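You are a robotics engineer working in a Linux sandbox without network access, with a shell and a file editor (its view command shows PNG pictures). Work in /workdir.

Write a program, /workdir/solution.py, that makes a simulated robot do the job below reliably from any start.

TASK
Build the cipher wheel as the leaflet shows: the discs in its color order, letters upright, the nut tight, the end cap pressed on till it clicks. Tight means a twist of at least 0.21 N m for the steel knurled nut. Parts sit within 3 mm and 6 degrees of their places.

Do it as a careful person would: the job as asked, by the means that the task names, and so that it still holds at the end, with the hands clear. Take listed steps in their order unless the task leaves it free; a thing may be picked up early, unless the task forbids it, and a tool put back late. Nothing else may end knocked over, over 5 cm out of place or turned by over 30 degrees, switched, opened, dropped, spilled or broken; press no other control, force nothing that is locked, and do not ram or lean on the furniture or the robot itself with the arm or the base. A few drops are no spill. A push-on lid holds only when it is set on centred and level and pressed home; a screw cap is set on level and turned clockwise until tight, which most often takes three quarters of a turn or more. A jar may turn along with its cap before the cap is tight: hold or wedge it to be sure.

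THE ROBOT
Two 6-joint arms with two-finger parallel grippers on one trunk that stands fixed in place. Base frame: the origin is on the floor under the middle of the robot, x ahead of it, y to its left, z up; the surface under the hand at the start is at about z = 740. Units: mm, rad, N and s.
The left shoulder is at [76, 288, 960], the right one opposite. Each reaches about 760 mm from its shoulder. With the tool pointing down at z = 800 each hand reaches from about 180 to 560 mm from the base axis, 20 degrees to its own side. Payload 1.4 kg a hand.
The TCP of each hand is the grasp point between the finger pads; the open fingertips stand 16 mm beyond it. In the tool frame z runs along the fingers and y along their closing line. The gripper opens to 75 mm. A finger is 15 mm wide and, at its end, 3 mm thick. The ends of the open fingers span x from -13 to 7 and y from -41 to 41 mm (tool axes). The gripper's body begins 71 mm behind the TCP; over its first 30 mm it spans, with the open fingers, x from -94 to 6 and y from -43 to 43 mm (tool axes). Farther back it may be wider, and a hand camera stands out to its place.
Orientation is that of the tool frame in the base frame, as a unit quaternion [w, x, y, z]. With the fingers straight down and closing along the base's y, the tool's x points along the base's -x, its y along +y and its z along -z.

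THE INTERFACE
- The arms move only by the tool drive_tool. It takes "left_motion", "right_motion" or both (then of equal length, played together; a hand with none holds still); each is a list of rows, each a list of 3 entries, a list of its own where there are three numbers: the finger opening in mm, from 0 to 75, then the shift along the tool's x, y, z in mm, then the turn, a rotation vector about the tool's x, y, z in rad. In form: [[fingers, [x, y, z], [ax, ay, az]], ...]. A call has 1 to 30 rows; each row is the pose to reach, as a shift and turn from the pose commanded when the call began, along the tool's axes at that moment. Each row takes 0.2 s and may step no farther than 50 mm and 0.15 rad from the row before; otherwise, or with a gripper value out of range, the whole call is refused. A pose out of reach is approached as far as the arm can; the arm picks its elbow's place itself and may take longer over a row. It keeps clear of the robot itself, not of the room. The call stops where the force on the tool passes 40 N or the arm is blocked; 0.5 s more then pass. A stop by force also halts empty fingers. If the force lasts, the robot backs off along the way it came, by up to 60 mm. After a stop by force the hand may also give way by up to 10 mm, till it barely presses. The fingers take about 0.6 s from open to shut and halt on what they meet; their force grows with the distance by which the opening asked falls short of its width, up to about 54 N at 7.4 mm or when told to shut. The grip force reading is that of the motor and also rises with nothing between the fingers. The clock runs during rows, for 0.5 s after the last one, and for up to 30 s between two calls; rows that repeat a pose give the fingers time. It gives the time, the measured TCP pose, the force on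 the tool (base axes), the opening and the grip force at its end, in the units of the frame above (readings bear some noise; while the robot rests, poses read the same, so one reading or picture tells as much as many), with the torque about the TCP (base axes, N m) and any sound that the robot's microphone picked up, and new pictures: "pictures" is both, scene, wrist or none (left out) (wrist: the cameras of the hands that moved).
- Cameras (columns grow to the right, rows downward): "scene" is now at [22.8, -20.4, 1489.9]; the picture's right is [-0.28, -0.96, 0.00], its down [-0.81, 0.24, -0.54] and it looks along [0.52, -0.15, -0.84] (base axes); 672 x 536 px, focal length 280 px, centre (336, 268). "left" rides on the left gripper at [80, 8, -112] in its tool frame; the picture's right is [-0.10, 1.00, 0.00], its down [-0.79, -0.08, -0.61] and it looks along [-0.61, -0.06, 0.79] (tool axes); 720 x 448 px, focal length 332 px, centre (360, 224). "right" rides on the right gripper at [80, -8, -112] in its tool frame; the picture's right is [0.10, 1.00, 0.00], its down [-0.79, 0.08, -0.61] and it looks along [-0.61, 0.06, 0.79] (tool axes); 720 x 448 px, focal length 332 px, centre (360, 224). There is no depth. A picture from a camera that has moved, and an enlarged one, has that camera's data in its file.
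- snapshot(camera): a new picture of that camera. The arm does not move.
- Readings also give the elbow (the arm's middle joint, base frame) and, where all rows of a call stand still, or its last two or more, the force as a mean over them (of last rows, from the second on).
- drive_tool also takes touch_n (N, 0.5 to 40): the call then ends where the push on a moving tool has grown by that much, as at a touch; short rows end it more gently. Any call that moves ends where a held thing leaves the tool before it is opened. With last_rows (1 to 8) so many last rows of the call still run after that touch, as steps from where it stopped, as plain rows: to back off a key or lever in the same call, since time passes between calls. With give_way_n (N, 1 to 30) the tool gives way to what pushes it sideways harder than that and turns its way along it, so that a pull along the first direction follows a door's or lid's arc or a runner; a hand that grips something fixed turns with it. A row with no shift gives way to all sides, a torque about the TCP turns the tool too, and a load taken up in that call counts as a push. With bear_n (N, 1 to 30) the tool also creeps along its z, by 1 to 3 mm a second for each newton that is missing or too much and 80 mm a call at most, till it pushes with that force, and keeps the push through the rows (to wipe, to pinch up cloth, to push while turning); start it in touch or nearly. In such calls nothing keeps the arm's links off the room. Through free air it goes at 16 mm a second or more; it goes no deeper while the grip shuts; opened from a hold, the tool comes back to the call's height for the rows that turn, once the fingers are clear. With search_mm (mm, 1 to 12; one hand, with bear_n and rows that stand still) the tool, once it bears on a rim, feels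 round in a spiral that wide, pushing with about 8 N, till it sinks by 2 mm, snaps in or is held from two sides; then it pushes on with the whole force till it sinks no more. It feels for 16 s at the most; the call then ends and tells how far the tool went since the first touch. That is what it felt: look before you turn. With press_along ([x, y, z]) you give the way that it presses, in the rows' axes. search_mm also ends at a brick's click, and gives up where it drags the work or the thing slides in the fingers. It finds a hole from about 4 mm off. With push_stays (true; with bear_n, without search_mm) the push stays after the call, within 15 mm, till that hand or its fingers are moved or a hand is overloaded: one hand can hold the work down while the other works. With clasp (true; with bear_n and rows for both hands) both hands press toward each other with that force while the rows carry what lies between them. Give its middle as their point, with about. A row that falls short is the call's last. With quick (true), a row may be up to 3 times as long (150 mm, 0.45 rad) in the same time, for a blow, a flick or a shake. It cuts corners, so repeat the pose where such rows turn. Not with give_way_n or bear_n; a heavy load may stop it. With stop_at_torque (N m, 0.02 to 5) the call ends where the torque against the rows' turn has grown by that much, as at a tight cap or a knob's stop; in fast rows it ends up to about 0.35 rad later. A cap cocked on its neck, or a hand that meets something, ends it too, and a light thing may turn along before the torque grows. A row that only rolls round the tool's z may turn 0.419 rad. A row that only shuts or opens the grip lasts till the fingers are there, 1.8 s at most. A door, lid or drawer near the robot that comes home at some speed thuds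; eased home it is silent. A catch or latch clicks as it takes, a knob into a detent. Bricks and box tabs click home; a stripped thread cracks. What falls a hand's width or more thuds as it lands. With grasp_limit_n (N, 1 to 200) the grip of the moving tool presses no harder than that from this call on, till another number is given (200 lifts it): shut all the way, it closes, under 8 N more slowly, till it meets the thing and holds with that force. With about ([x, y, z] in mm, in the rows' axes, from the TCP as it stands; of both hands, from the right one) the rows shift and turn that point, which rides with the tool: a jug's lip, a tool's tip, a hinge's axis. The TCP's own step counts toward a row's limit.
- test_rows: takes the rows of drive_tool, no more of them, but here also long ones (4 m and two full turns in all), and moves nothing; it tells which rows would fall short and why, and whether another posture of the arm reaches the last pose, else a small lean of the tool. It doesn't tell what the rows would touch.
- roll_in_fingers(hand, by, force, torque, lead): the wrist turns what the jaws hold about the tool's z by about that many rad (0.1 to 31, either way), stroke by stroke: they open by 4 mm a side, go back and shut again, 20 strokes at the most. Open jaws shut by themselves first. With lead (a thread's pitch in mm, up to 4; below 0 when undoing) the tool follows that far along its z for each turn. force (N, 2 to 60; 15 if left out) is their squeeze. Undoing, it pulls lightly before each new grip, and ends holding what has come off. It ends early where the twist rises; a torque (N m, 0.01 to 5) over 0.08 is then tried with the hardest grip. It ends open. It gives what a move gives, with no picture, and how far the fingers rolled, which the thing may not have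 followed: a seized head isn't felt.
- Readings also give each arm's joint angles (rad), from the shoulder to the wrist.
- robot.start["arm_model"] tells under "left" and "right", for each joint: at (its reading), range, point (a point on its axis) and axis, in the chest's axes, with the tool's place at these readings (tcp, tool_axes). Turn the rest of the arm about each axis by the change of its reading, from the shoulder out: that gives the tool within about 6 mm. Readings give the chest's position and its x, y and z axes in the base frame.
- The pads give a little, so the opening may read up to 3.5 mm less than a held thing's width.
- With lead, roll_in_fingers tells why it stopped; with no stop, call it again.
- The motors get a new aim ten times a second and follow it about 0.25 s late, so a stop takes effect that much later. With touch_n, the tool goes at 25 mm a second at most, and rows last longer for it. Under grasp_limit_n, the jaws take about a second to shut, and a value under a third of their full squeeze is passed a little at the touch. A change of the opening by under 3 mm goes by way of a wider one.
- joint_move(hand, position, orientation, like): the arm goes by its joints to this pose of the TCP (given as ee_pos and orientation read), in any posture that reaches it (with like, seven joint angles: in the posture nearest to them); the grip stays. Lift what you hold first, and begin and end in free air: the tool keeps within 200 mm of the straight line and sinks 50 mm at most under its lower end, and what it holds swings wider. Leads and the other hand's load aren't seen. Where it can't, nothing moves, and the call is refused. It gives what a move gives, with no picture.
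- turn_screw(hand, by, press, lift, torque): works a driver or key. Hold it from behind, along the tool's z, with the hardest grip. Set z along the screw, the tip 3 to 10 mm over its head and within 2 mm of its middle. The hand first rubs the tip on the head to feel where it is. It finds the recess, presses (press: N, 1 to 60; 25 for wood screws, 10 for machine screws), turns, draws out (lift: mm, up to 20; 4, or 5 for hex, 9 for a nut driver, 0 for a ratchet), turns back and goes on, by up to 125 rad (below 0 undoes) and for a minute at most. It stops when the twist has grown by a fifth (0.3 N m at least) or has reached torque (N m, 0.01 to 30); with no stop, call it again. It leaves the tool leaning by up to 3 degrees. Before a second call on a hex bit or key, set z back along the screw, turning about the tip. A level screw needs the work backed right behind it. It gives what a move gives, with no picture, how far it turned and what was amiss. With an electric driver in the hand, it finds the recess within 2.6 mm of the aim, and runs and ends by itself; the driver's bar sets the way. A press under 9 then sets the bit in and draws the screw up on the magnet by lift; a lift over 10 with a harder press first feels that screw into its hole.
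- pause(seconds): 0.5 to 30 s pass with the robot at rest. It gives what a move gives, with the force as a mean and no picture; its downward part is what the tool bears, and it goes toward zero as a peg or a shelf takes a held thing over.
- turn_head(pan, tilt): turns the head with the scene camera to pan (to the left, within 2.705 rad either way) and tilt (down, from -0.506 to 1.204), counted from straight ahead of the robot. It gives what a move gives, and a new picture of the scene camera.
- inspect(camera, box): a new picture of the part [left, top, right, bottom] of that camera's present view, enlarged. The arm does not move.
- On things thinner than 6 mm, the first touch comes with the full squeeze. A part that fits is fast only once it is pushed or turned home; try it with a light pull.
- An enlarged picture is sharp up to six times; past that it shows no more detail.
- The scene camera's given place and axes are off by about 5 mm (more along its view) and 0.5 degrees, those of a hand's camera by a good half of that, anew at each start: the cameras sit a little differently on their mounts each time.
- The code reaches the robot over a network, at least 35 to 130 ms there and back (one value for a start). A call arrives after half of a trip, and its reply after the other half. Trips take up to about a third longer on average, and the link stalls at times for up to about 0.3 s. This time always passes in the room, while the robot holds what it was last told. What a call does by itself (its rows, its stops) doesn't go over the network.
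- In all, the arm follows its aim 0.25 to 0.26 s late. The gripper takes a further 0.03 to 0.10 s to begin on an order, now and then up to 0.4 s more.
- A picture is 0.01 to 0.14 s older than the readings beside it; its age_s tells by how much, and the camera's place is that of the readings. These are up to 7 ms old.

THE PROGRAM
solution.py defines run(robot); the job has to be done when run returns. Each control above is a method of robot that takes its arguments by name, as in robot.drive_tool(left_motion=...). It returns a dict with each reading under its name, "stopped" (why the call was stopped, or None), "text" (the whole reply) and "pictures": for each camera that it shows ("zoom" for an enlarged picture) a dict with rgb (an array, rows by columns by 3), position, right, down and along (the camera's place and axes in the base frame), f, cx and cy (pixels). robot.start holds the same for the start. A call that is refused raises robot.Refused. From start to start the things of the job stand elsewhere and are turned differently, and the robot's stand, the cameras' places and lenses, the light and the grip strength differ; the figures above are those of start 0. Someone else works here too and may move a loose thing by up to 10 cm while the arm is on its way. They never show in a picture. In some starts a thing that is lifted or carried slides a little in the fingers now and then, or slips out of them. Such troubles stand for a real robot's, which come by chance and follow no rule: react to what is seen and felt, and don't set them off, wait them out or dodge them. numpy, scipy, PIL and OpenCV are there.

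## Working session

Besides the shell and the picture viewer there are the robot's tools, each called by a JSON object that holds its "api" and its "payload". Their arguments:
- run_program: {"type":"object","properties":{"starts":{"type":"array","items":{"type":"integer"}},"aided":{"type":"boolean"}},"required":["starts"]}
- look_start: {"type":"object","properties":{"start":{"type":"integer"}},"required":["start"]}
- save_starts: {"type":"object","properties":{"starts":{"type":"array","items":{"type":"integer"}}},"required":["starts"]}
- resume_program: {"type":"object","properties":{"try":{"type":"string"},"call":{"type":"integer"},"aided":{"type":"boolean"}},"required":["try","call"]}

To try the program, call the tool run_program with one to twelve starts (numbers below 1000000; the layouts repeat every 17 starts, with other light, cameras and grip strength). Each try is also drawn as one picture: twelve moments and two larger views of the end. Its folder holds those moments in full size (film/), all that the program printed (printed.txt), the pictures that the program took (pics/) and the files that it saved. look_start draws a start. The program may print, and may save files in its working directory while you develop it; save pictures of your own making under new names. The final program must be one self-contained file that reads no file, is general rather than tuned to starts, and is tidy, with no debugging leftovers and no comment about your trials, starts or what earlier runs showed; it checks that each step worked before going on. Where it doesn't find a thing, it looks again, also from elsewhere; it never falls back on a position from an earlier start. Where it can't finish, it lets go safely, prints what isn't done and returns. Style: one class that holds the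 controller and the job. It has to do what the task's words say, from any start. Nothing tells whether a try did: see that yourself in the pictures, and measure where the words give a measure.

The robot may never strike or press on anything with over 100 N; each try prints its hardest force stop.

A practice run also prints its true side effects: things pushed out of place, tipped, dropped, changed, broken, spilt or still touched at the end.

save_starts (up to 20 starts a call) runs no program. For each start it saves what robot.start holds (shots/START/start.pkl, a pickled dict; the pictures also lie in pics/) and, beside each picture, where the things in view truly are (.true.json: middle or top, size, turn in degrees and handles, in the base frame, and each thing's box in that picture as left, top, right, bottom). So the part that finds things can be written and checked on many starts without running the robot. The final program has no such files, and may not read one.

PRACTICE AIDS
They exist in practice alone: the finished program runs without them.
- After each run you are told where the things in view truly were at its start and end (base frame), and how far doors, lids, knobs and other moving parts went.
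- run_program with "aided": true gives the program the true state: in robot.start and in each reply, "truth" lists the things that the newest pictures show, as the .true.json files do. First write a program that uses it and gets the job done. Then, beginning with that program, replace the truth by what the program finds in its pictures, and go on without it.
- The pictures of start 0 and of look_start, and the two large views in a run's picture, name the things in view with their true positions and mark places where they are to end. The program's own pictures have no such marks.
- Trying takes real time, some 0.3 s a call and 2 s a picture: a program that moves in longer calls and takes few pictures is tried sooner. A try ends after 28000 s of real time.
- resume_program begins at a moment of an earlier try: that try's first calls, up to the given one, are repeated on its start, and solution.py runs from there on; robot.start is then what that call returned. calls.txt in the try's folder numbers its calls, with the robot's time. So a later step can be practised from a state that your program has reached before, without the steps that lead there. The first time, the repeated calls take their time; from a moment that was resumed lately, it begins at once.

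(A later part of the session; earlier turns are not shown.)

```bash
cd /workdir; cat src/c_find.py src/d_plan.py
```

```text
# ---------------------------------------------------------------- finding things

def table_mask(view):
    """Pixels of bare table: wide, smooth regions in the table's main colour, glare and shade included."""
    middle = pixels_at(view.hsv, project(view, grid(np.arange(380, 640, 8), spread(320, 8), [TABLE])))
    hue, saturation = np.median(middle[:, :2], axis=0)
    wood = (abs(wrapped(view.hsv[..., 0] - hue, 360)) < 11) & (view.hsv[..., 1] > 0.5 * saturation)
    regions, count = ndimage.label(view.contrast < 1.6 + 0.035 * view.lab[..., 0])
    index = np.arange(count + 1)
    good = (np.bincount(regions.ravel()) > 1200) & (ndimage.mean(wood, regions, index) > 0.6) & (index > 0)
    table = ndimage.binary_dilation(good[regions], iterations=3, mask=wood | good[regions])
    return ndimage.binary_closing(table, iterations=2).astype(np.uint8)


def table_outline(view, table):
    """The table's convex outline, as rows (a, b, c) with a x + b y + c <= 0 inside.

    Its legs look like its top, so its front edge is the line along which most of it begins.
    """
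    rim = np.argwhere(table > ndimage.binary_erosion(table))[:, ::-1]
    xs, ys = np.arange(120, 460, 2), np.arange(-350, 450, 10)
    bare = pixels_at(table, project(view, grid(xs, ys, [TABLE]))).reshape(len(xs), len(ys))
    fronts, lines = np.where(bare.any(0), xs[bare.argmax(0)], np.inf), grid(spread(0.2, 0.005), xs)
    slope, offset = lines[shortfall(abs(lines[:, :1] * ys + lines[:, 1:] - fronts), 8).sum(1).argmax()]
    return np.vstack([ConvexHull(on_level(view, rim, TABLE)[:, :2]).equations, [-1, slope, offset]])


def depth_inside(outline_rows, points):
    return -(points[:, :2] @ outline_rows[:, :2].T + outline_rows[:, 2]).max(1)


def clutter_points(view, table, outline_rows):
    """Points on the highest things that could stand where the picture shows no bare table."""
    xs, ys, heights = np.arange(180, 800, 10), spread(700, 10), np.arange(0, 290, 12)
    ground = grid(xs, ys, [TABLE])
    covered = pixels_at(1 - table, project(view, heights[:, None] * UP, ground))
    levels = (np.cumprod(covered, axis=1).sum(1) * (depth_inside(outline_rows, ground) > 4)).reshape(len(xs), len(ys))
    filled = levels[..., None] > np.arange(len(heights))
    i, j, k = np.nonzero(filled & ~ndimage.binary_erosion(filled))
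    return np.c_[xs[i], ys[j], TABLE + heights[k]].astype(float)


def leaflet_points(view):
    """Points all over the leaflet, which is found by its printed leaf; none if that is not plain to see."""
    rise, half_length = LEAF.size[0] * math.sin(LEAF_SLOPE), LEAF.size[1] + 5
    origins = grid(np.arange(260, 640, 5), spread(700, 5), [TABLE + rise])
    white = cv2.blur(colour_match(view.hsv, LEAF.colour).astype(np.float32), (41, 41))
    origins = origins[pixels_at(white, project(view, origins)) > 0.6]
    slopes = turned(np.outer(spread(20, 2) * DEGREE, UP)) @ turned([0, -LEAF_SLOPE, 0])
    starts = [start for axes in slopes for start in scan(view, [LEAF], origins, [0.0], 1, 9, axes, 1.5, True, 0.4)]
    fits = [fit_solids(view, [LEAF], start, [5, 5, 1, 0.002, 0.002, 0.03], start) for start in starts]
    leaf = max(fits, key=lambda place: place.match, default=None)
    if leaf is None or leaf.match < 0.45:
        return np.zeros((0, 3))
    front, ridge = to_world(leaf, np.outer([-1, 1], [LEAF.size[0], 0, 0]))
    prop = ridge - 2 * rise * UP + LEAF_PROP * unit(leaf.axes[:, 0] * [1, 1, 0])
    profile = np.vstack([ridge, along([np.array([front, ridge, prop, front])], 10)[0]])
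    return (profile[:, None] + np.outer(np.linspace(-half_length, half_length, 44), leaf.axes[:, 1])).reshape(-1, 3)


def standing(seen, earlier):
    """The place seen, stood on the map's table; of two like ends, the same one stays in front as earlier."""
    yaw = yaw_of(earlier or seen)
    return frame([*seen.origin[:2], TABLE], yaw + wrapped(yaw_of(seen) - yaw, math.pi))


def sloping(seen):
    """The place of a round thing, spun about its axis so that its x runs down the slope."""
    x, y, _ = seen.axes[:, 2]
    return frame(seen.origin, axes=turned(math.atan2(y, x) * UP) @ turned([0, lean_of(seen), 0]))


def paint_solids(image, view, solids, place, value, margin):
    for solid in solids:
        paint_hull(image, view, to_world(place, np.vstack(outline(solid, solid.low) + outline(solid, solid.high))),
                   value, margin)


def is_angular(solids):
    return len(solids[0].size) == 2


def search_table(view, solids, origins, count=4):
    """Candidates for a thing that stands on the table at one of the origins; a post may also lie there."""
    main = solids[0]
    if main is POST[0]:
        return search_post(view, origins)
    shade = (colour_match(view.hsv, main.colour) * view.clear).astype(np.float32)
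    probe = circle(0, main.high, 0.75 * main.size[-1], np.arange(8) * math.pi / 4)
    origins = origins[pixels_at(shade, project(view, probe, origins)).mean(1) > 0.4]
    yaws, turn = (np.arange(0, 180, 6) * DEGREE, 0.1) if is_angular(solids) else ([0.0], 1e-4)
    places = scan(view, solids, origins, yaws, count, max(main.size[-1], 12), top_only=True, least_colour=0.4)
    return [fit_solids(view, solids, place, [4, 4, 1, 1e-4, 1e-4, turn], place) for place in places]


def search_post(view, origins):
    body = POST[0]
    top_view = Solid(0, body.size[0], ((body.high - body.low) / 2, body.size[0]), "yellow")
    guesses = scan(view, POST, origins, [0.0], 2, 12)
    for box in search_table(view, [top_view], origins):
        axes = box.axes @ turned([0, math.pi / 2, 0])
        guesses.append(frame(to_world(box, top_view.high * UP) - axes @ POST_MIDDLE, axes=axes))
    return [fit_solids(view, POST, guess, [4, 4, 1, 0.01, 0.01, 0.1], guess, pivot=to_world(guess, POST_MIDDLE))
            for guess in guesses]


def locate(view, solids, guess, reach, rise, lean):
    """The best fit of a thing within reach of its guessed place, and within rise of that height."""
    yaws = spread(8, 4) * DEGREE if is_angular(solids) else [0.0]
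    turn = 0.1 if is_angular(solids) or lean_of(guess) > ASLANT else 1e-4
    origins = guess.origin + grid(spread(reach, 2.5), spread(reach, 2.5), spread(rise, 4))
    starts = [guess] + scan(view, solids, origins, yaws, 2 if reach < 10 else 3, 5, guess.axes)
    doubt = [reach, reach, rise, lean, lean, turn]
    fits = [fit_solids(view, solids, guess, doubt, start) for start in starts]
    return max(fits, key=lambda place: place.match / (1 + 3 * abs(wrapped(yaw_of(place) - yaw_of(guess)))))


def locate_foot(view, solids, guess, reach, rise, lean):
    """The best fit of the foot. Its many like edges call for starts at several leans toward the camera."""
    origins = guess.origin + grid(spread(reach, 2.5), spread(reach, 2.5), spread(rise, 4))
    leans, starts = np.outer(spread(2 * lean, 1.4 * DEGREE), unit(view.axes[:, 0] * [1, 1, 0])), [guess]
    for axes in turned(leans) @ guess.axes:
        starts += scan(view, solids, origins, spread(8, 4) * DEGREE, 1 + 2 // len(leans), 5, axes, blur=1.3)
    fits = [fit_solids(view, solids, guess, [reach, reach, rise, lean, lean, 0.1], start) for start in starts]
    return max(fits, key=lambda place: place.edges / (1 + abs(wrapped(yaw_of(place) - yaw_of(guess)))))


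def locate_fallen(view, solids, guess, reach):
    """The best fit of a thing that has been dropped: it may lie on others or lean on them."""
    if solids[0] is POST[0]:
        return locate_fallen_post(view, guess, reach)
    leans = np.vstack([np.zeros(3), circle(0, 0, 0.3, np.arange(6) * math.pi / 3)])
    fits = [locate(view, solids, frame(guess.origin, axes=turned(lean) @ guess.axes), reach, 16, 0.1) for lean in leans]
    return max(fits, key=lambda place: place.match - 0.25 * lean_of(place))


def locate_fallen_post(view, guess, reach):
    middle, leans = to_world(guess, POST_MIDDLE), grid(spread(0.3, 0.074), spread(0.3, 0.074), [0])
    middles = middle + grid(spread(reach, 2), spread(reach, 2), spread(16, 4))
    starts = [guess]
    for axes in guess.axes @ turned(leans[np.linalg.norm(leans, axis=1) < 0.31]):
        lowest = middles[:, 2] - abs(axes[2, 2]) * POST_MIDDLE[2] - TABLE
        starts += scan(view, POST, middles[lowest > -2] - axes @ POST_MIDDLE, [0.0], 1, 5, axes, blur=1.3)
    starts.sort(key=lambda start: -showing(view, POST, start))
    fits = [fit_solids(view, POST, start, [3, 3, 2, 0.04, 0.04, 0.04], start, pivot=to_world(start, POST_MIDDLE))
            for start in [guess] + starts[:8]]
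    return max(fits, key=lambda place: place.match - 0.25 * np.linalg.norm(place.axes[:, 2] - guess.axes[:, 2]))


def showing(view, solids, place):
    """How well the picture shows the edges of the solids at that place."""
    points, tangents, _ = visible_edges(view, solids, place, 2)
    if len(points) < 8:
        return 0.0
    grain = cv2.GaussianBlur(view.grain, (0, 0), 0.8)
    return edge_match(view, grain, to_world(place, points), tangents @ place.axes.T)[0]


def foot_solids(discs=(), posts=(), bridge=False, nut=None, cap=False):
    """The foot with what has been set on it; nut is the height of the nut's underside."""
    solids, top = [PLATE], PLATE_TOP + DISC_HEIGHT * len(discs)
    if discs:
        solids.append(DISC._replace(low=PLATE_TOP, high=top, colour=discs[-1], bands=tuple(discs)))
    for x in posts:
        solids += moved(SET_POST, POST_SEAT, x)
    if bridge:
        solids += moved([BRIDGE], BRIDGE_SEAT)
        top = solids[-1].high
    if nut is not None:
        solids += moved([NUT._replace(colour=None)], nut)
        top = solids[-1].high
    for low, high in ((top, THREAD_BOTTOM), (max(top, THREAD_BOTTOM), THREAD_TOP)):
        if low < high:
            solids.append(Solid(low, high, (4,), None))
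    solids.append(Solid(max(top, THREAD_TOP), AXLE_TOP, (2.9,), None, bevel=(0.0, 2.6)))
    return solids + (moved([CAP._replace(colour=None)], CAP_SEAT) if cap else [])


def holder_solids(slots):
    return [HOLDER] + [s for x in slots for s in moved(SET_POST, HOLDER.high - TENON, x)]


def hide_hand(view, tool, half_gap, front_only=False):
    """Marks the pixels that the hand covers; with front_only, those in front of what it holds."""
    pieces = [[(6, 0, 16), (6, 2.5, 16), (6, 8, -14), (6, 0, -14)],
              [(6, 0, -14), (6, 8, -14), (6, 24, -47), (6, 24, -66), (6, 0, -66)]]
    if not front_only:
        pieces[0] += [(-8, 0, 16), (-28, 0, -14)]
        pieces[1] += [(-28, 0, -14), (-70, 0, -66)]
    for sign in (-1, 1):
        for piece in pieces:
            paint_hull(view.clear, view, to_world(tool, np.add(piece, [0, half_gap, 0]) * [1, sign, 1]), 0, 2)
    paint_hull(view.clear, view, to_world(tool, grid([-94, 8], [-60, 60], [-62, -100])), 0)


def fit_fingertips(view, tool, half_gap):
    """Where the picture shows the tool to be, judged by the outline of its fingertips."""
    tip = np.array([(6, 5.6, 0), (6, 2.8, 15.5), (6, 0.3, 15.5), (-8, 0.3, 15.5), (-25, 0.3, -10)]) + [0, half_gap, 0]
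    edges = along([tip[i:i + 2] * [1, sign, 1] for i in range(4) for sign in (-1, 1)], 0.8)
    origins = to_world(tool, grid(*[spread(8, 1)] * 3))
    grain = cv2.GaussianBlur(view.grain, (0, 0), 1)
    best = edge_match(view, grain, edges[0] @ tool.axes.T, edges[1] @ tool.axes.T, origins).argmax()
    start = frame(origins[best], axes=tool.axes)
    return fit_edges(view, edges, tool, [3, 3, 3, 0.004, 0.004, 0.004], start, (2, 1.4, 1, 1))


def fit_held(view, tool, solids, guess, doubt):
    """Where the held part is: within doubt of the guess, unless it has plainly slid in the fingers."""
    options = {"pivot": to_world(tool, PAD), "doubt_axes": tool.axes}
    kept = fit_solids(view, solids, guess, doubt * np.array([1, 0.6, 0.7, 0.008, 0.015, 0.015]), guess, **options)
    origins = guess.origin + grid(spread(10, 1.5), [0], spread(12, 1.5)) @ tool.axes.T
    fits = [fit_solids(view, solids, guess, [5, 0.6, 5, 0.01, 0.1, 0.015], start, **options)
            for start in [guess] + scan(view, solids, origins, [0.0], 2, 5, guess.axes, blur=1.5)]
    slid = max(fits, key=lambda place: place.match)
    kept.slid, slid.slid = False, True
    return slid if slid.match > 1.1 * kept.match + 0.08 else kept


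def seek_post_ends(view, tool, guess):
    """The held post moved so that both its ends lie on the picture's; its long sides tell little of that."""
    body, axis, steps = POST[0], guess.axes[:, 2], spread(14, 0.25)
    across = unit(np.cross(tool.axes[:, 1], axis))
    grain = cv2.GaussianBlur(view.grain, (0, 0), 0.8)
    points, tangents, _ = visible_edges(view, POST, guess, 1)
    tangents, offsets, matches = tangents @ guess.axes.T, np.zeros(2), np.zeros(2)
    for k, height in enumerate((body.low, body.high)):
        end = (abs(points[:, 2] - height) < 12) & (abs(tangents @ tool.axes[:, 1]) > 0.5)
        if end.sum() < 6:
            continue
        rim, shifts = to_world(guess, points[end]), steps[:, None] * across
        scores = edge_match(view, grain, rim, tangents[end], shifts)
        for by, weight in ((4, 0.5), (-4, -0.5)) if height == body.low else ():
            colours = pixels_at(view.hsv, project(view, rim + by * axis, shifts))
            scores += weight * colour_match(colours, body.colour).mean(1)
        scores /= 1 + (steps / 12) ** 2
        if scores.max() > 0.15:
            offsets[k], matches[k] = steps[scores.argmax()], scores.max()
    swing = turned(np.cross(axis, across) * (offsets[1] - offsets[0]) / (body.high - body.low))
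    place = frame(guess.origin + offsets[0] * across, axes=swing @ guess.axes)
    place.origin -= body.low * (place.axes[:, 2] - axis)
    place.match, place.slid = matches.mean(), abs(offsets).max() > 6
    return place


def fit_held_post(view, tool, solids, guess, doubt):
    """Where a held post is, near the guess."""
    start, axis = seek_post_ends(view, tool, guess), guess.axes[:, 2]
    across = unit(np.cross(tool.axes[:, 1], axis))
    place = fit_edges(view, visible_edges(view, solids, start, 1.5)[:2], guess, [doubt, 0.6, 1.5, 0.01, 0.03, 0.01],
                      start, (1.4, 1, 1), to_world(tool, PAD), np.c_[across, np.cross(axis, across), axis])
    place.slid = start.slid
    return place


def find_swung_post(view, tool, before):
    """Where a post is that may have swung far about the pads."""
    pad, down = to_world(tool, PAD), -before.axes[:, 2] @ tool.axes
    swings = turned(np.outer(np.arange(-100, 71, 10) * DEGREE - math.atan2(down[0], down[2]), tool.axes[:, 1]))
    places = [seek_post_ends(view, tool, frame(pad + swing @ (before.origin - pad), axes=swing @ before.axes))
              for swing in swings]
    return max(places, key=lambda place: showing(view, POST, place) + 0.5 * place.match)


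# ---------------------------------------------------------------- planning

def axes_of(poses):
    return Rotation.from_euler("ZXY", poses[..., [3, 5, 4]] * [1, 1, -1]).as_matrix() * [-1, 1, -1]


def raised(poses, height):
    return poses + np.r_[0, 0, height, 0, 0, 0]


def shoulder_of(arm):
    return np.array([60, 300 * arm.side, 960]) + arm.shift


def radius_of(arm, points):
    return np.linalg.norm((points - shoulder_of(arm))[..., :2], axis=-1)


def bearing_of(arm, point):
    x, y, _ = point - shoulder_of(arm)
    return math.atan2(y, x)


def pose_of(arm, tool):
    yaw, side, tilt = Rotation.from_matrix(tool.axes * [-1, 1, -1]).as_euler("ZXY") * [1, 1, -1]
    bearing = bearing_of(arm, tool.origin)
    return np.r_[tool.origin, bearing + wrapped(yaw - bearing), tilt, side]


def reach_margin(arm, poses):
    """How far the poses are from the joints' limits and from the robot's body; below zero they are out of reach."""
    upper, fore, crank = 264.0, math.hypot(245, 60), math.atan2(60, 245)
    axes = arm.lean.T @ axes_of(poses)
    x, _, z = np.moveaxis(axes, -1, 0)
    wrist = poses[:, :3] - shoulder_of(arm) - 166.3 * z - 44 * x
    radius, outward = np.hypot(wrist[:, 0], wrist[:, 1]), unit(wrist * [1, 1, 0])
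    pitch = np.arctan2(-z[:, 2], (z * outward).sum(1))
    out, up = radius - 20 - 74 * np.cos(pitch), wrist[:, 2] + 74 * np.sin(pitch)
    span = np.hypot(out, up)
    shoulder = np.arctan2(out, up) - np.arccos(np.clip((upper ** 2 + span ** 2 - fore ** 2) / (2 * upper * span), -1, 1))
    elbow = math.pi + crank - np.arccos(np.clip((upper ** 2 + fore ** 2 - span ** 2) / (2 * upper * fore), -1, 1))
    under = -outward * np.sin(pitch)[:, None] - UP * np.cos(pitch)[:, None]
    roll = np.arctan2((np.cross(under, x) * z).sum(1), (under * x).sum(1))
    angles = np.minimum.reduce([1.536 - abs(pitch + math.pi / 2 - shoulder - elbow), 2.059 - abs(roll), 3.054 - elbow])
    hand = poses[:, None, :3] + HAND @ np.swapaxes(axes, 1, 2)
    stand = (hand - arm.shift - [STAND_FRONT, 0, STAND_TOP])[..., [0, 2]].max(2).min(1)
    column = np.maximum(((hand - shoulder_of(arm)) * outward[:, None]).sum(2) - 55, hand[..., 2] - 1030).min(1)
    near = np.minimum(radius_of(arm, poses[:, :3]) - 150, poses[:, 0] - arm.shift[0] - 135)
    return np.minimum.reduce([505 - span, 200 * angles, near, stand, column])


def clearance(poses, obstacles, opening, held=(), grip=None):
    """For each pose, the least distance from the obstacle points to the hand and to the solids that it holds."""
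    load = np.linalg.norm(grip.origin) + math.hypot(*held[0].size) if held else 0
    near = (obstacles > np.r_[poses[:, :2].min(0) - 230, poses[:, 2].min() - max(80, load + 30)]).all(1)
    near &= (obstacles[:, :2] < poses[:, :2].max(0) + 230).all(1)
    axes = np.float32(axes_of(poses))
    local = np.float32(obstacles[near]) @ axes - np.float32(poses[:, None, :3]) @ axes
    x, y, z = local[..., 0], abs(local[..., 1]), local[..., 2]
    close = np.nonzero((abs(x) < 140) & (y < max(95, load)) & (z < max(45, load + 30)))
    x, y, z = x[close], y[close], z[close]
    finger_front = np.minimum(0.67 * z - 18.5, 1.5 * z + 13)
    finger_side = opening / 2 + np.maximum(6.2 - 0.2 * z, 2.5 - 0.46 * z)
    distances = [
        box_distance(np.maximum(0.8 * (finger_front - x), x - 7), np.maximum(opening / 2 - y, y - finger_side),
                     abs(z + 25) - 41),
        box_distance(abs(x + 43) - 51, y - 45, abs(z + 163) - 97),
        box_distance(abs(x - 59) - 53, y - 32, abs(z + 122) - 28)]
    if held:
        local = np.float32(to_local(grip, local[close]))
        distances += [solid_distance(solid, local) for solid in held]
    room = np.full(len(poses), 99, np.float32)
    np.minimum.at(room, close[0], np.minimum.reduce(distances))
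    return room


def holding_poses(point, yaws, tilts, pad=PAD):
    """Tool poses, by tilt and yaw, with the pads on the upright through the point and the fingertips level with it."""
    angles = grid(tilts, yaws)
    poses = np.c_[np.zeros((len(angles), 3)), angles[:, ::-1], np.zeros(len(angles))]
    axes = axes_of(poses)
    poses[:, :3] = point - axes @ pad * [1, 1, 0] - (axes[:, 2] @ FINGERTIPS.T).min(1)[:, None] * UP
    return poses


def gripping_poses(part, place, yaws, tilts, offset):
    """Tool poses, by tilt and yaw, that hold the part at that place, ahead of its middle by the offset."""
    axis = place.axes[:, 2]
    points = to_world(place, np.outer(np.cos(np.subtract(yaws, yaw_of(place))), [offset, 0, 0]) + part.tip * UP)
    points += 6.5 * (1 - axis[2]) * (axis - UP)
    return holding_poses(np.tile(points, (len(tilts), 1)), yaws, tilts)


def holding_costs(arm, poses, rise, opening, obstacles):
    """What speaks against coming down by rise to each pose: the arm's limits, the tilt and things close by."""
    margin = np.minimum(reach_margin(arm, poses), reach_margin(arm, raised(poses, rise)))
    roll = wrapped(poses[:, 3] - bearing_of(arm, poses[:, :3].mean(0)))
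    costs = 3 * shortfall(margin, 25) + (poses[:, 4] / np.where(poses[:, 4] < 0, 0.12, 0.35)) ** 2 + 0.3 * roll ** 2
    possible = margin > 3
    if possible.any():
        room = np.min([clearance(raised(poses[possible], z), obstacles, opening) for z in (0, rise / 2, rise)], axis=0)
        costs[possible] += 10 * shortfall(room, 12) + 20 * shortfall(room, 4)
    return np.where(possible, costs, np.inf)


def viewing_costs(poses, point):
    """What speaks against looking at the point from each pose: the robot's stand may be in the way."""
    margin = past_stand(poses[:, :3] + axes_of(poses) @ CAMERA, point)
    return np.where(margin > 4, 10 * shortfall(margin, 22), np.inf)


def stride(steps):
    """The length of steps between poses, with turns counted as the time that they take."""
    return np.maximum(np.linalg.norm(steps[..., :3], axis=-1), 320 * np.linalg.norm(steps[..., 3:], axis=-1))


def route_points(start, goal, scatter, random):
    """Poses to pass through: straight above the way, scattered about it, and backed out of both its ends."""
    shares = np.r_[np.repeat([0, 0.3, 0.7, 1], 4), random.random(100)][:, None]
    vias = start + shares * (goal - start)
    vias[:, 2] = max(start[2], goal[2]) + np.r_[np.tile([0, 30, 70, 120], 4), 170 * random.random(100) ** 2 - 40]
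    vias[:, 2] = np.maximum(vias[:, 2], min(start[2], goal[2]))
    vias[16:, [0, 1, 3]] += random.normal(size=(100, 3)) * [scatter, scatter, scatter / 400]
    return np.vstack([vias] + [end - np.r_[back * axes_of(end)[:, 2], 0, 0, 0] for end in (start, goal) for back in (50, 110)])


def plan_route(arm, start, goal, obstacles, random):
    """Up to two poses on the way from start to goal that keep the way short, within reach and clear of things."""
    held = arm.held.solids if arm.held else ()

    def cost_of(first, last):
        length = stride(last - first)
        poses = np.linspace(first, last, int(length / 14) + 2)
        room = clearance(poses, obstacles, arm.held.width if held else arm.opening, held, arm.grip)
        trouble = 30 * shortfall(room, 28) + 200 * shortfall(room, 6) + 100 * shortfall(reach_margin(arm, poses), 5)
        return length * (1 + trouble.mean())

    routes = [(cost_of(start, goal), [])]
    if routes[0][0] < 1.1 * stride(goal - start) + 10:
        return []
    for scatter in (60, 90, 120):
        vias = route_points(start, goal, scatter, random)
        vias = vias[reach_margin(arm, vias) > 0]
        outward = np.array([cost_of(start, via) for via in vias])
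        inward = np.array([cost_of(via, goal) for via in vias])
        routes += [(cost + 10, [via]) for cost, via in zip(outward + inward, vias)]
        for i, k in product(np.argsort(outward + stride(goal - vias))[:9], np.argsort(inward + stride(vias - start))[:9]):
            routes.append((outward[i] + cost_of(vias[i], vias[k]) + inward[k] + 20, [vias[i], vias[k]]))
        cost, best = min(routes, key=lambda route: route[0])
        if cost < 2 * stride(goal - start) + 600:
            break
    return best


def eased(corners, speed):
    """Poses one row apart through the corners, slow at both ends and at sharp bends."""
    poses, steps = [], np.diff(corners, axis=0)
    bends = (unit(steps[:-1, :3]) * unit(steps[1:, :3])).sum(1) < 0.85
    for corner, step, slow_in, slow_out in zip(corners, steps, np.r_[True, bends], np.r_[bends, True]):
        for count in range(1, 100):
            pace = np.ones(count)
            pace[0], pace[-1] = (0.5 if slow_in else 1), (0.4 if slow_out else 1)
            if pace.sum() * speed >= stride(step):
                break
        poses += [corner + share * step for share in np.cumsum(pace) / pace.sum()]
    return np.array(poses)
```

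```bash
cd /workdir; sed -n 1,480p src/e_job.py
```

```text
# ---------------------------------------------------------------- the job

TILTS = np.arange(-30, 41, 5) * DEGREE
STROKE_TILTS = np.arange(0, 31, 5) * DEGREE
TURNS = np.arange(-180, 180, 10) * DEGREE
# Where a part is tried, in turn, around the place at which it seems to go in.
OFFSETS = np.vstack([np.zeros((2, 3)), circle(0, 0, 3, np.array([0, 3, 1, 4, 2, 5]) * math.pi / 3)])
# The match at which a thing counts as seen, and as plainly seen.
SURE, PLAIN = 0.22, 0.33
TRIES = 7


def make_thing(name, solids, width=0.0, opening=0.0, tip=0.0, seat=0.0, **more):
    """A thing of the job. It is grasped with the fingertips at the height tip, where it is width wide.

    On the foot it belongs at x. Its underside meets the foot at the height entry, is let go at lowest,
    after it has been lowered by fall, and ends at seat. A part is adrift from when it is grasped until
    it is known to stand again: if it leaves the fingers meanwhile, it may lie anyhow, most likely near its
    trail, the last stretch along which it was carried.
    """
    usual = {"place": None, "last_place": None, "slot": None, "last_slot": None, "adrift": False, "trail": None,
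             "misses": [], "x": 0.0, "entry": AXLE_TOP, "lowest": seat, "rise": 44, "tilt": 26 * DEGREE,
             "offsets": (0,), "plain": PLAIN}
    thing = SimpleNamespace(name=name, solids=solids, width=width, opening=opening, tip=tip, seat=seat, **usual | more)
    thing.fall = thing.entry + HOVER - thing.lowest
    return thing


def first_good(plans):
    """The first of the plans that costs little, or else the cheapest; None if there is none."""
    tried = []
    for plan in filter(None, plans):
        tried.append(plan)
        if plan.cost < 6:
            break
    return min(tried, key=lambda plan: plan.cost, default=None)


class CipherWheelBuilder:
    def __init__(self, robot):
        self.robot, self.state, self.random = robot, robot.start, np.random.default_rng(0)
        self.arms = [SimpleNamespace(name=name, side=side, lean=np.eye(3), shift=np.zeros(3), camera=None,
                                     opening=75.0, held=None, grip=None, grasp=None, parked=False)
                     for name, side in SIDE.items()]
        self.foot = make_thing("foot", foot_solids(), 7.8, 50, 85, rise=20)
        self.holder = make_thing("post holder", [])
        self.discs = [make_thing(f"{colour} disc", [DISC._replace(colour=colour)], 47, 66, 2.5, seat,
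                                 lowest=max(seat, DISC_RELEASE))
                      for colour, seat in zip(DISC_ORDER, PLATE_TOP + DISC_HEIGHT * np.arange(len(DISC_ORDER)))]
        self.posts = [make_thing(f"{name} post", list(POST), 13, 30, 83, POST_SEAT, entry=PLATE_TOP, tilt=31 * DEGREE,
                                 slot=sign * HOLDER_SPAN, x=sign * POST_SPAN)
                      for name, sign in (("first", 1), ("second", -1))]
        self.bridge = make_thing("bridge", [BRIDGE], 23, 45, 2, BRIDGE_SEAT, offsets=spread(40, 20), plain=0.55)
        self.nut = make_thing("nut", [NUT], 28, 52, 3, THREAD_TOP, lowest=NUT_RELEASE)
        self.cap = make_thing("end cap", [CAP], 14.4, 40, 5, CAP_SEAT)
        self.built, self.nut_height, self.heard, self.setbacks = [], THREAD_TOP, "", 0
        self.scene, self.table, self.clutter = None, None, np.zeros((0, 3))
        self.surveyed, self.calibrated = False, False
        self.update_models()

    # ---- the map

    def update_models(self):
        self.holder.solids = holder_solids([post.slot for post in self.posts if post.slot])
        self.foot.solids = foot_solids([disc.solids[0].colour for disc in self.discs if disc in self.built],
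                                       [post.x for post in self.posts if post in self.built], self.bridge in self.built,
                                       self.nut_height if self.nut in self.built else None, self.cap in self.built)

    def loose_things(self):
        """The things that are on the table by themselves, the larger ones first."""
        things = [self.foot, self.holder, self.bridge, *self.discs, self.nut, self.cap]
        things += [post for post in self.posts if post.adrift]
        return [thing for thing in things if thing not in self.built and not self.arm_with(thing)]

    def arm_with(self, part):
        return next((arm for arm in self.arms if arm.held is part), None)

    def slot_place(self, slot):
        return frame(to_world(self.holder.place, [slot, 0, HOLDER.high - TENON]), axes=self.holder.place.axes)

    def place_of(self, part):
        return self.slot_place(part.slot) if part.slot else part.place

    def seat_of(self, part, height):
        return frame(to_world(self.foot.place, [part.x, 0, height]), axes=self.foot.place.axes)

    def obstacles(self, without=None):
        points = np.vstack([self.clutter] + [to_world(thing.place, surface_points(thing.solids))
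                                             for thing in self.loose_things() if thing.place])
        if without is None or self.place_of(without) is None:
            return points
        local = to_local(self.place_of(without), points)
        return points[np.all([solid_distance(solid, local) > 1 for solid in without.solids], axis=0)]

    def likely(self, origins, thing):
        """Those origins at which the thing would not overlap another one; for a dropped part, those near its trail."""
        if thing.adrift:
            return origins[cKDTree(thing.trail[:, :2]).query(origins[:, :2])[0] < 70 + 60 * self.setbacks]
        for other in self.loose_things():
            if other is not thing and other.place and not other.adrift:
                distance = solid_distance(other.solids[0], to_local(other.place, origins))
                origins = origins[distance > thing.solids[0].size[-1] - 8]
        return origins

    def set_place(self, thing, seen, earlier):
        if not thing.adrift:
            thing.place = standing(seen, earlier)
        else:
            thing.place = seen if is_angular(thing.solids) else sloping(seen)

    # ---- moving

    def tool(self, arm):
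        w, x, y, z = self.state[arm.name + "_orientation"]
        return frame(self.state[arm.name + "_ee_pos"] + arm.shift,
                     axes=arm.lean @ Rotation.from_quat([x, y, z, w]).as_matrix())

    def pose(self, arm):
        return pose_of(arm, self.tool(arm))

    def gap(self, arm):
        return self.state[arm.name + "_finger_gap"]

    def tip_height(self, arm):
        return to_world(self.tool(arm), FINGERTIPS)[:, 2].min() - TABLE

    def held_place(self, arm):
        return placed_in(self.tool(arm), arm.grip)

    def drive(self, arm, rows, look=False, **options):
        """Plays the rows (opening, shift, turn) and returns why they were stopped, if they were."""
        rows = [[float(opening), list(map(float, shift)), list(map(float, turn))] for opening, shift, turn in rows]
        start = arm.held and self.held_place(arm)
        self.state = self.robot.drive_tool(**{arm.name + "_motion": rows}, pictures="wrist" if look else "none", **options)
        self.heard += str(self.state.get("heard") or "")
        arm.opening, arm.parked = rows[-1][0], False
        if arm.held:
            arm.held.trail = np.linspace(start.origin, self.held_place(arm).origin, 21)
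            if self.gap(arm) < arm.held.width - 4:
                lost, arm.held = arm.held, None
                raise RuntimeError(f"the {lost.name} has slipped out of the fingers")
        return self.state["stopped"]

    def move(self, arm, *corners, opening=None, then=None, speed=40, look=False, **options):
        """Goes through the poses at that opening; then is the opening to end with."""
        opening = arm.opening if opening is None else opening
        start = self.pose(arm)
        poses = eased(np.array([start, *corners]), speed)
        for first in range(0, len(poses), 18):
            chunk, axes = poses[first:first + 18], axes_of(start)
            turns = Rotation.from_matrix(axes.T @ axes_of(chunk)).as_rotvec()
            rows = [(opening, shift, turn) for shift, turn in zip((chunk - start)[:, :3] @ arm.lean.T @ axes, turns)]
            last = first + 18 >= len(poses)
            if last and (look or then is not None):
                rows.append((opening if then is None else then, *rows[-1][1:]))
            stopped = self.drive(arm, rows, look and last, **options)
            if stopped:
                raise RuntimeError(f"the {arm.name} arm was stopped on its way ({stopped})")
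            start = chunk[-1]
            if np.linalg.norm(self.tool(arm).origin - start[:3]) > (55 if arm.held is self.foot else 25):
                raise RuntimeError(f"the {arm.name} arm does not get where it is sent")

    def travel(self, arm, goal, opening=None, look=True):
        for other in self.arms:
            if other is not arm:
                self.park(other)
        self.go_round(arm, goal, opening, look)

    def go_round(self, arm, goal, opening, look):
        vias = plan_route(arm, self.pose(arm), goal, self.obstacles(), self.random)
        self.move(arm, *vias, goal, opening=opening, look=look)

    def park(self, arm):
        """Takes the hand to its side, out of the head's view; with no map yet, close by the shoulder."""
        if arm.parked:
            return
        corners = [np.r_[shoulder_of(arm) + [radius * math.cos(yaw), radius * math.sin(yaw), -10], yaw, 0, 0]
                   for radius, yaw in zip([170] * 4, np.linspace(bearing_of(arm, self.tool(arm).origin),
                                                                 arm.side * 55 * DEGREE, 4))]
        if self.table is None:
            self.move(arm, *corners)
        else:
            self.go_round(arm, corners[-1], None, False)
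        arm.parked = True

    def feel_down(self, arm, depth, force, look=False):
        """Lowers the tool by depth at the most, and tells whether it has touched something."""
        down = self.tool(arm).axes.T @ arm.lean @ -UP
        steps = np.linspace(0, depth, min(30, math.ceil(max(depth, 1) / 5)) + 1)[1:]
        return bool(self.drive(arm, [(arm.opening, down * step, np.zeros(3)) for step in steps], look, touch_n=force))

    def set_fingers(self, arm, opening, look=False, **options):
        self.drive(arm, [(opening, np.zeros(3), np.zeros(3))], look, **options)

    # ---- looking

    def survey(self):
        """Finds the loose things and the clutter around them with the head camera."""
        for arm in self.arms:
            self.park(arm)
        self.look_over_table(0.0 if self.table is None or self.foot.place else self.random.uniform(-0.3, 0.3))
        origins = grid(np.arange(180, 720, 3), spread(540, 3), [TABLE])
        origins = origins[depth_inside(self.table, origins) > -15]
        views = [self.zoom(origins[abs(origins[:, 1] - y) < 150]) for y in (260, -170)]
        earlier = [(thing, thing.place) for thing in self.loose_things()]
        for thing, _ in earlier:
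            thing.place = None
        for thing, place in earlier:
            found = [seen for view in views for seen in search_table(view, thing.solids, self.likely(origins, thing))]
            if place:
                found.append(SimpleNamespace(origin=place.origin, axes=place.axes, match=PLAIN))
            for seen in found:
                doubts = sum(np.linalg.norm((seen.origin - miss)[:2]) < 20 for miss in thing.misses)
                seen.match *= 0.6 ** (doubts + bool(place and np.linalg.norm(seen.origin - place.origin) > 130))
            best = max(found, key=lambda seen: seen.match, default=None)
            if best and best.match > SURE:
                self.set_place(thing, best, place)
                for view in views:
                    paint_solids(view.clear, view, thing.solids[thing is self.foot:], best, 0, 1)
        self.update_clutter()

    def look_over_table(self, pan):
        """Takes the head's picture and marks what is accounted for in it: bare table, the leaflet and the arms."""
        self.state = self.robot.turn_head(pan=pan, tilt=1.08)
        self.scene = scene = make_view(self.state["pictures"]["scene"])
        scene.known, scene.leaflet = table_mask(scene), leaflet_points(scene)
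        self.table = table_outline(scene, scene.known)
        if len(scene.leaflet):
            paint_hull(scene.known, scene, scene.leaflet, 1, 4)
        for arm in self.arms:
            joints = [joint + circle(0, 0, 70) for joint in (shoulder_of(arm), self.state[arm.name + "_elbow"])]
            paint_hull(scene.known, scene, np.vstack([*joints, to_world(self.tool(arm), HAND)]), 1, 4)

    def update_clutter(self):
        """All that the head sees on the table, other than the known things, is clutter to be kept clear of."""
        for thing in self.loose_things():
            if thing.place:
                paint_solids(self.scene.known, self.scene, thing.solids, thing.place, 1, 3)
        self.clutter = np.vstack([self.scene.leaflet, clutter_points(self.scene, self.scene.known, self.table)])

    def zoom(self, points, factor=3.2):
        """An enlarged picture of that stretch of the table; the dark floor would spoil its exposure."""
        size, pixels = np.array(self.scene.clear.shape[::-1]), project(self.scene, points)
        half = size / factor / 2
        middle = np.clip([pixels[:, 0].mean(), pixels[:, 1].max() + 6 - half[1]], half, size - half)
        box = [int(value) for value in np.r_[middle - half, middle + half]]
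        return make_view(self.robot.inspect(camera="scene", box=box)["pictures"]["zoom"])

    def hand_view(self, arm, doubt=0.7):
        """The hand camera's picture, set right for the arm's errors, with the hand and its load marked as hidden.

        It also measures how the load sits in the fingers.
        """
        view, tool = self.plain_hand_view(arm)
        if arm.held:
            hide_hand(view, tool, self.gap(arm) / 2, front_only=True)
            view.screens = [(thing.solids, thing.place) for thing in (self.foot, self.holder) if thing.place]
            fit = fit_held_post if arm.held in self.posts else fit_held
            seen = fit(view, tool, arm.held.solids, placed_in(tool, arm.grasp), doubt)
            arm.grip, view.screens = seen_from(tool, seen), []
            if seen.slid:
                arm.grasp = arm.grip
            paint_solids(view.clear, view, arm.held.solids, seen, 0, 2)
        hide_hand(view, tool, self.gap(arm) / 2)
        return view

    def plain_hand_view(self, arm):
        pictures = self.state["pictures"]
        if arm.name not in pictures:
            pictures.update(self.robot.snapshot(camera=arm.name)["pictures"])
        view, tool = make_view(pictures[arm.name]), self.tool(arm)
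        if arm.camera:
            vars(view).update(vars(placed_in(tool, arm.camera)))
        return view, tool

    def sight(self, arm, thing, reach, lean=None):
        """Measures a thing with the hand camera, looking wider if it has been moved. Returns the view."""
        view = self.hand_view(arm)
        lean = lean or (1.5 if thing is self.foot else 0.7) * DEGREE
        rise = max(4, min(10, 0.4 * thing.solids[0].size[0])) if reach > 10 else 4
        find = partial(locate_foot if thing is self.foot else locate, rise=rise, lean=lean)
        find = locate_fallen if thing.adrift else find
        seen = find(view, thing.solids, thing.place, reach)
        outlined = thing is self.foot and seen.quality > 0.6
        if seen.match < thing.plain and not outlined:
            middle = to_world(thing.place, thing.solids[0].high / 2 * UP)[:2]
            origins = self.likely(grid(middle[0] + spread(135, 3), middle[1] + spread(135, 3), [TABLE]), thing)
            for start in search_table(view, thing.solids, origins, 2):
                elsewhere = find(view, thing.solids, start if thing.adrift else standing(start, thing.place), 6)
                if elsewhere.match > max(seen.match, PLAIN):
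                    seen = elsewhere
        if seen.match < SURE and not outlined:
            thing.misses.append(thing.place.origin)
            raise RuntimeError(f"the {thing.name} is not where it was seen")
        thing.adrift &= thing in self.posts or lean_of(seen) > 0.1 or seen.origin[2] > TABLE + 6
        self.note(arm, view, thing, seen, turned(np.cross(seen.axes[:, 2], UP)) if thing is self.foot else np.eye(3))
        thing.misses.clear()
        return view

    def glance(self, arm, thing, rise):
        """Measures a thing once more from close by, unless it is hidden or in deep shade there."""
        view = self.hand_view(arm)
        seen = locate(view, thing.solids, thing.place, 5, rise, (2 if thing.adrift else 0.7) * DEGREE)
        if seen.match > PLAIN:
            self.note(arm, view, thing, seen, np.eye(3))

    def note(self, arm, view, thing, seen, turn):
        """Enters a sighting in the map. A standing thing also corrects the arm's height, and its lean by turn."""
        if not thing.adrift:
            pivot = self.tool(arm).origin
            rise = (TABLE - (pivot + turn @ (seen.origin - pivot))[2]) * UP
            for place in (view, seen):
                place.origin, place.axes = pivot + turn @ (place.origin - pivot) + rise, turn @ place.axes
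            arm.lean, arm.shift = turn @ arm.lean, arm.shift + rise
        self.set_place(thing, seen, thing.place)

    def viewpoint(self, arm, point, unrest=0.0):
        """A pose from which the hand camera sees the point; unrest varies the choice."""
        poses = holding_poses(point + 160 * UP, bearing_of(arm, point) + spread(60, 10) * DEGREE, TILTS[TILTS >= 0])
        poses[:, :2] -= (50 + 200 * poses[:, 4:5]) * np.c_[np.cos(poses[:, 3]), np.sin(poses[:, 3])]
        shifts = np.pad(np.vstack([np.zeros(3), circle(0, 30, 70, np.arange(6) * math.pi / 3)]), ((0, 0), (0, 3)))
        plans = []
        for shift in shifts:
            costs = holding_costs(arm, poses + shift, -15, 85, self.obstacles()) + 4 * shift.any()
            costs += np.minimum(viewing_costs(poses + shift, point), 20) + unrest * self.random.random(len(costs))
            plans.append(SimpleNamespace(cost=costs.min(), pose=poses[costs.argmin()] + shift))
        return min(plans, key=lambda plan: plan.cost).pose

    def look_at(self, point, unrest=0.0):
        """Takes the nearer hand's camera to where it sees the point, and returns that arm."""
        arm = min(self.arms, key=lambda arm: radius_of(arm, point))
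        self.travel(arm, self.viewpoint(arm, point, unrest), None if arm.held else 75)
        return arm

    def require(self, thing):
        """Searches the table with the hand cameras for a thing that the head has not found."""
        if thing.place:
            return
        points = grid([300, 460], [-200, 0, 200, 360], [TABLE])
        if thing.last_place:
            points = points[np.argsort(np.linalg.norm(points - thing.last_place.origin, axis=1))]
        if thing.adrift:
            points = np.vstack([thing.trail[[len(thing.trail) // 2, -1, 0]] * [1, 1, 0] + TABLE * UP, points])
        for look, point in enumerate(self.likely(points, thing) if self.calibrated else ()):
            view = self.hand_view(self.look_at(point, look + self.setbacks))
            origins = self.likely(grid(point[0] + spread(170, 3), point[1] + spread(170, 3), [TABLE]), thing)
            found = self.search_dropped(view, thing, origins) if thing.adrift else search_table(view, thing.solids, origins)
            best = max(found, key=lambda seen: seen.match, default=None)
            if best and best.match > 2 * SURE:
                self.set_place(thing, best, None)
                self.update_clutter()
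                return
        raise RuntimeError(f"the {thing.name} is not to be seen")

    def search_dropped(self, view, part, origins):
        """Candidates for a dropped part. Much else looks like a post, so what is known is left out for that."""
        for other in self.loose_things() if part in self.posts else ():
            if other.place:
                paint_solids(view.clear, view, other.solids[other in (self.foot, self.holder):], other.place, 0, 6)
        starts = sorted(search_table(view, part.solids, origins), key=lambda seen: -seen.match)[:2]
        if part in self.posts and self.holder.place:
            starts.append(self.slot_place(part.last_slot))
        found = [locate_fallen(view, part.solids, start, 10) for start in starts]
        return [seen for seen in found if math.hypot(*to_local(self.foot.place, seen.origin)[:2]) > 15]

    def shows_seated(self, arm, part, reach):
        view, solids = self.sight(arm, self.foot, reach), moved(part.solids, part.seat, part.x)
        colour = shown_colour(view, solids[-1], self.foot.place)
        view.screens = [(self.foot.solids, self.foot.place)]
        return showing(view, solids, self.foot.place) * colour > (SURE / 2 if part in self.posts else SURE)

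    def confirm_seated(self, part, arm=None):
        """Looks, from more than one side if need be, whether the part is in its place on the foot, and notes it if so."""
        self.built.append(part)
        self.update_models()
        seated = False
        try:
            seated = arm and self.shows_seated(arm, part, 8) or any(
                self.shows_seated(self.look_at(self.foot.place.origin + 60 * UP, unrest), part, 14) for unrest in (3, 6))
        finally:
            if not seated:
                self.built.remove(part)
                self.update_models()
        return seated

    def measure_errors(self, arm):
        """Finds the camera's place by the fingertips, and returns the arm's lean and shift as judged by the foot."""
        for attempt in range(3):
            self.travel(arm, self.viewpoint(arm, self.foot.place.origin, 3 * attempt), 75)
            view, tool = self.plain_hand_view(arm)
            tips = fit_fingertips(view, tool, self.gap(arm) / 2)
            if tips.quality < 0.5:
                continue
            arm.camera = seen_from(frame(tips.origin, axes=tool.axes), view)
            view = self.hand_view(arm)
            plate = locate(view, [PLATE], self.foot.place, 45, 16, 4 * DEGREE)
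            seen = locate_foot(view, self.foot.solids, plate, 8, 8, 3 * DEGREE)
            if seen.match > PLAIN:
                lean = self.foot.place.axes @ seen.axes.T
                return lean, self.foot.place.origin - tool.origin - lean @ (seen.origin - tool.origin)
        raise RuntimeError(f"the {arm.name} camera does not show the foot and the fingertips")

    def calibrate(self):
        """Brings both hands into line with the head's map. That counts only if the foot has stayed put meanwhile."""
        before = self.foot.place
        errors = [self.measure_errors(arm) for arm in self.arms]
        self.survey()
        corners = outline(PLATE, 0)[0]
        if not self.foot.place or abs(to_world(self.foot.place, corners) - to_world(before, corners)).max() > 5:
            raise RuntimeError("the foot has been moved")
        for arm, (lean, shift) in zip(self.arms, errors):
            arm.lean, arm.shift = lean, shift
        self.calibrated = True

    # ---- choosing hand and pose

    def is_directed(self, part, place):
        """Whether the fingers have to close on the part from two given sides."""
        return part is self.bridge or lean_of(place) > ASLANT

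    def holds(self, arm, part, place, rise, opening, offset):
        """The poses in which the arm could hold the part at that place, and their costs, by tilt and yaw."""
        yaws = yaw_of(place) + (np.array([0, math.pi]) if self.is_directed(part, place) else TURNS)
        bearing = bearing_of(arm, place.origin)
        poses = gripping_poses(part, place, bearing + wrapped(yaws - bearing), TILTS, offset)
        costs = holding_costs(arm, poses, rise, opening, self.obstacles(part)) + self.unrest(len(poses))
        costs += viewing_costs(raised(poses, rise), to_world(place, part.solids[0].high * UP))
        return poses.reshape(len(TILTS), -1, 6), costs.reshape(len(TILTS), -1)

    def unrest(self, count):
        """Random costs, so that a step is tried in another way after each setback."""
        return 1.5 * self.setbacks * (self.random.random(count) + self.random.random())

    def plan_transfer(self, part, target, rise, tilts=(-1, 1)):
        """The best arm to bring the part to the target, and its pose for taking it; None if there is none.

        The tool keeps its tilt, which must suit the target; only a post can be swung in the fingers on the way.
        """
        best, askew = SimpleNamespace(cost=np.inf), (TILTS < tilts[0]) | (TILTS > tilts[1])
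        for arm, offset in product(self.arms, part.offsets):
            poses, take = self.holds(arm, part, self.place_of(part), part.rise, part.opening, offset)
            _, put = self.holds(arm, part, target, rise, part.width + 12, offset)
            put[askew] = put[~askew].min() + 12 if part in self.posts else np.inf
            costs = take[:, :, None] + put[:, None, :] + 0.5 * arm.parked + math.sqrt(2 * abs(offset))
            if part is self.foot:
                costs[:, ~np.eye(len(TURNS), dtype=bool)] = np.inf
            choice = np.unravel_index(costs.argmin(), costs.shape)[:2]
            if costs.min() < best.cost:
                best = SimpleNamespace(cost=costs.min(), arm=arm, take=poses[choice], take_cost=take[choice], offset=offset)
        return best if best.cost < np.inf else None

    def plan_relay(self, part, site):
        carrier = min(self.arms, key=lambda arm: radius_of(arm, part.place.origin))
        return first_good(self.plan_transfer(part, target, part.rise) for target in self.free_places(part, carrier, site))

    def plan_assembly(self, part):
        """The plan for taking the part straight to the foot; None if it is better moved to a handier place first."""
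        plan = self.plan_transfer(part, self.seat_of(part, part.lowest), part.fall, (-11 * DEGREE, part.tilt))
        detour = plan and plan.take_cost > 12 and part not in self.posts and self.plan_relay(part, self.foot.place)
        return None if detour and detour.cost + 5 < plan.take_cost else plan

    def free_places(self, part, carrier, site):
        """Free places for the part from where it can be taken to the foot's site, the best first."""
        spots = grid(np.arange(260, 560, 10), np.arange(-340, 440, 10), [TABLE])
        size, builder = np.hypot(*(part.solids[0].size + (0,))[:2]), min(self.arms, key=lambda a: radius_of(a, site.origin))
        taken = np.vstack([self.obstacles(part), to_world(site, surface_points(self.foot.solids))])
        room = cKDTree(taken[:, :2]).query(spots[:, :2])[0] - size
        headroom = cKDTree(taken).query(spots + 130 * UP)[0]
        costs = 10 * (shortfall(room, 40) + shortfall(headroom, 90) + shortfall(depth_inside(self.table, spots) - size, 40))
        costs += np.maximum(radius_of(carrier, spots) - 490, 0) / 20 + np.maximum(radius_of(builder, spots) - 450, 0) / 20
        costs += np.linalg.norm(spots - (part.place or part.last_place).origin, axis=1) / 1000
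        for _ in range(6):
            spot = spots[costs.argmin()]
            costs[np.linalg.norm(spots - spot, axis=1) < 40] = np.inf
            yield frame(spot, bearing_of(carrier, spot))

    def plan_site(self):
        """The place for the foot from which the arms reach it and the parts best, and the parts that are in its way."""
```

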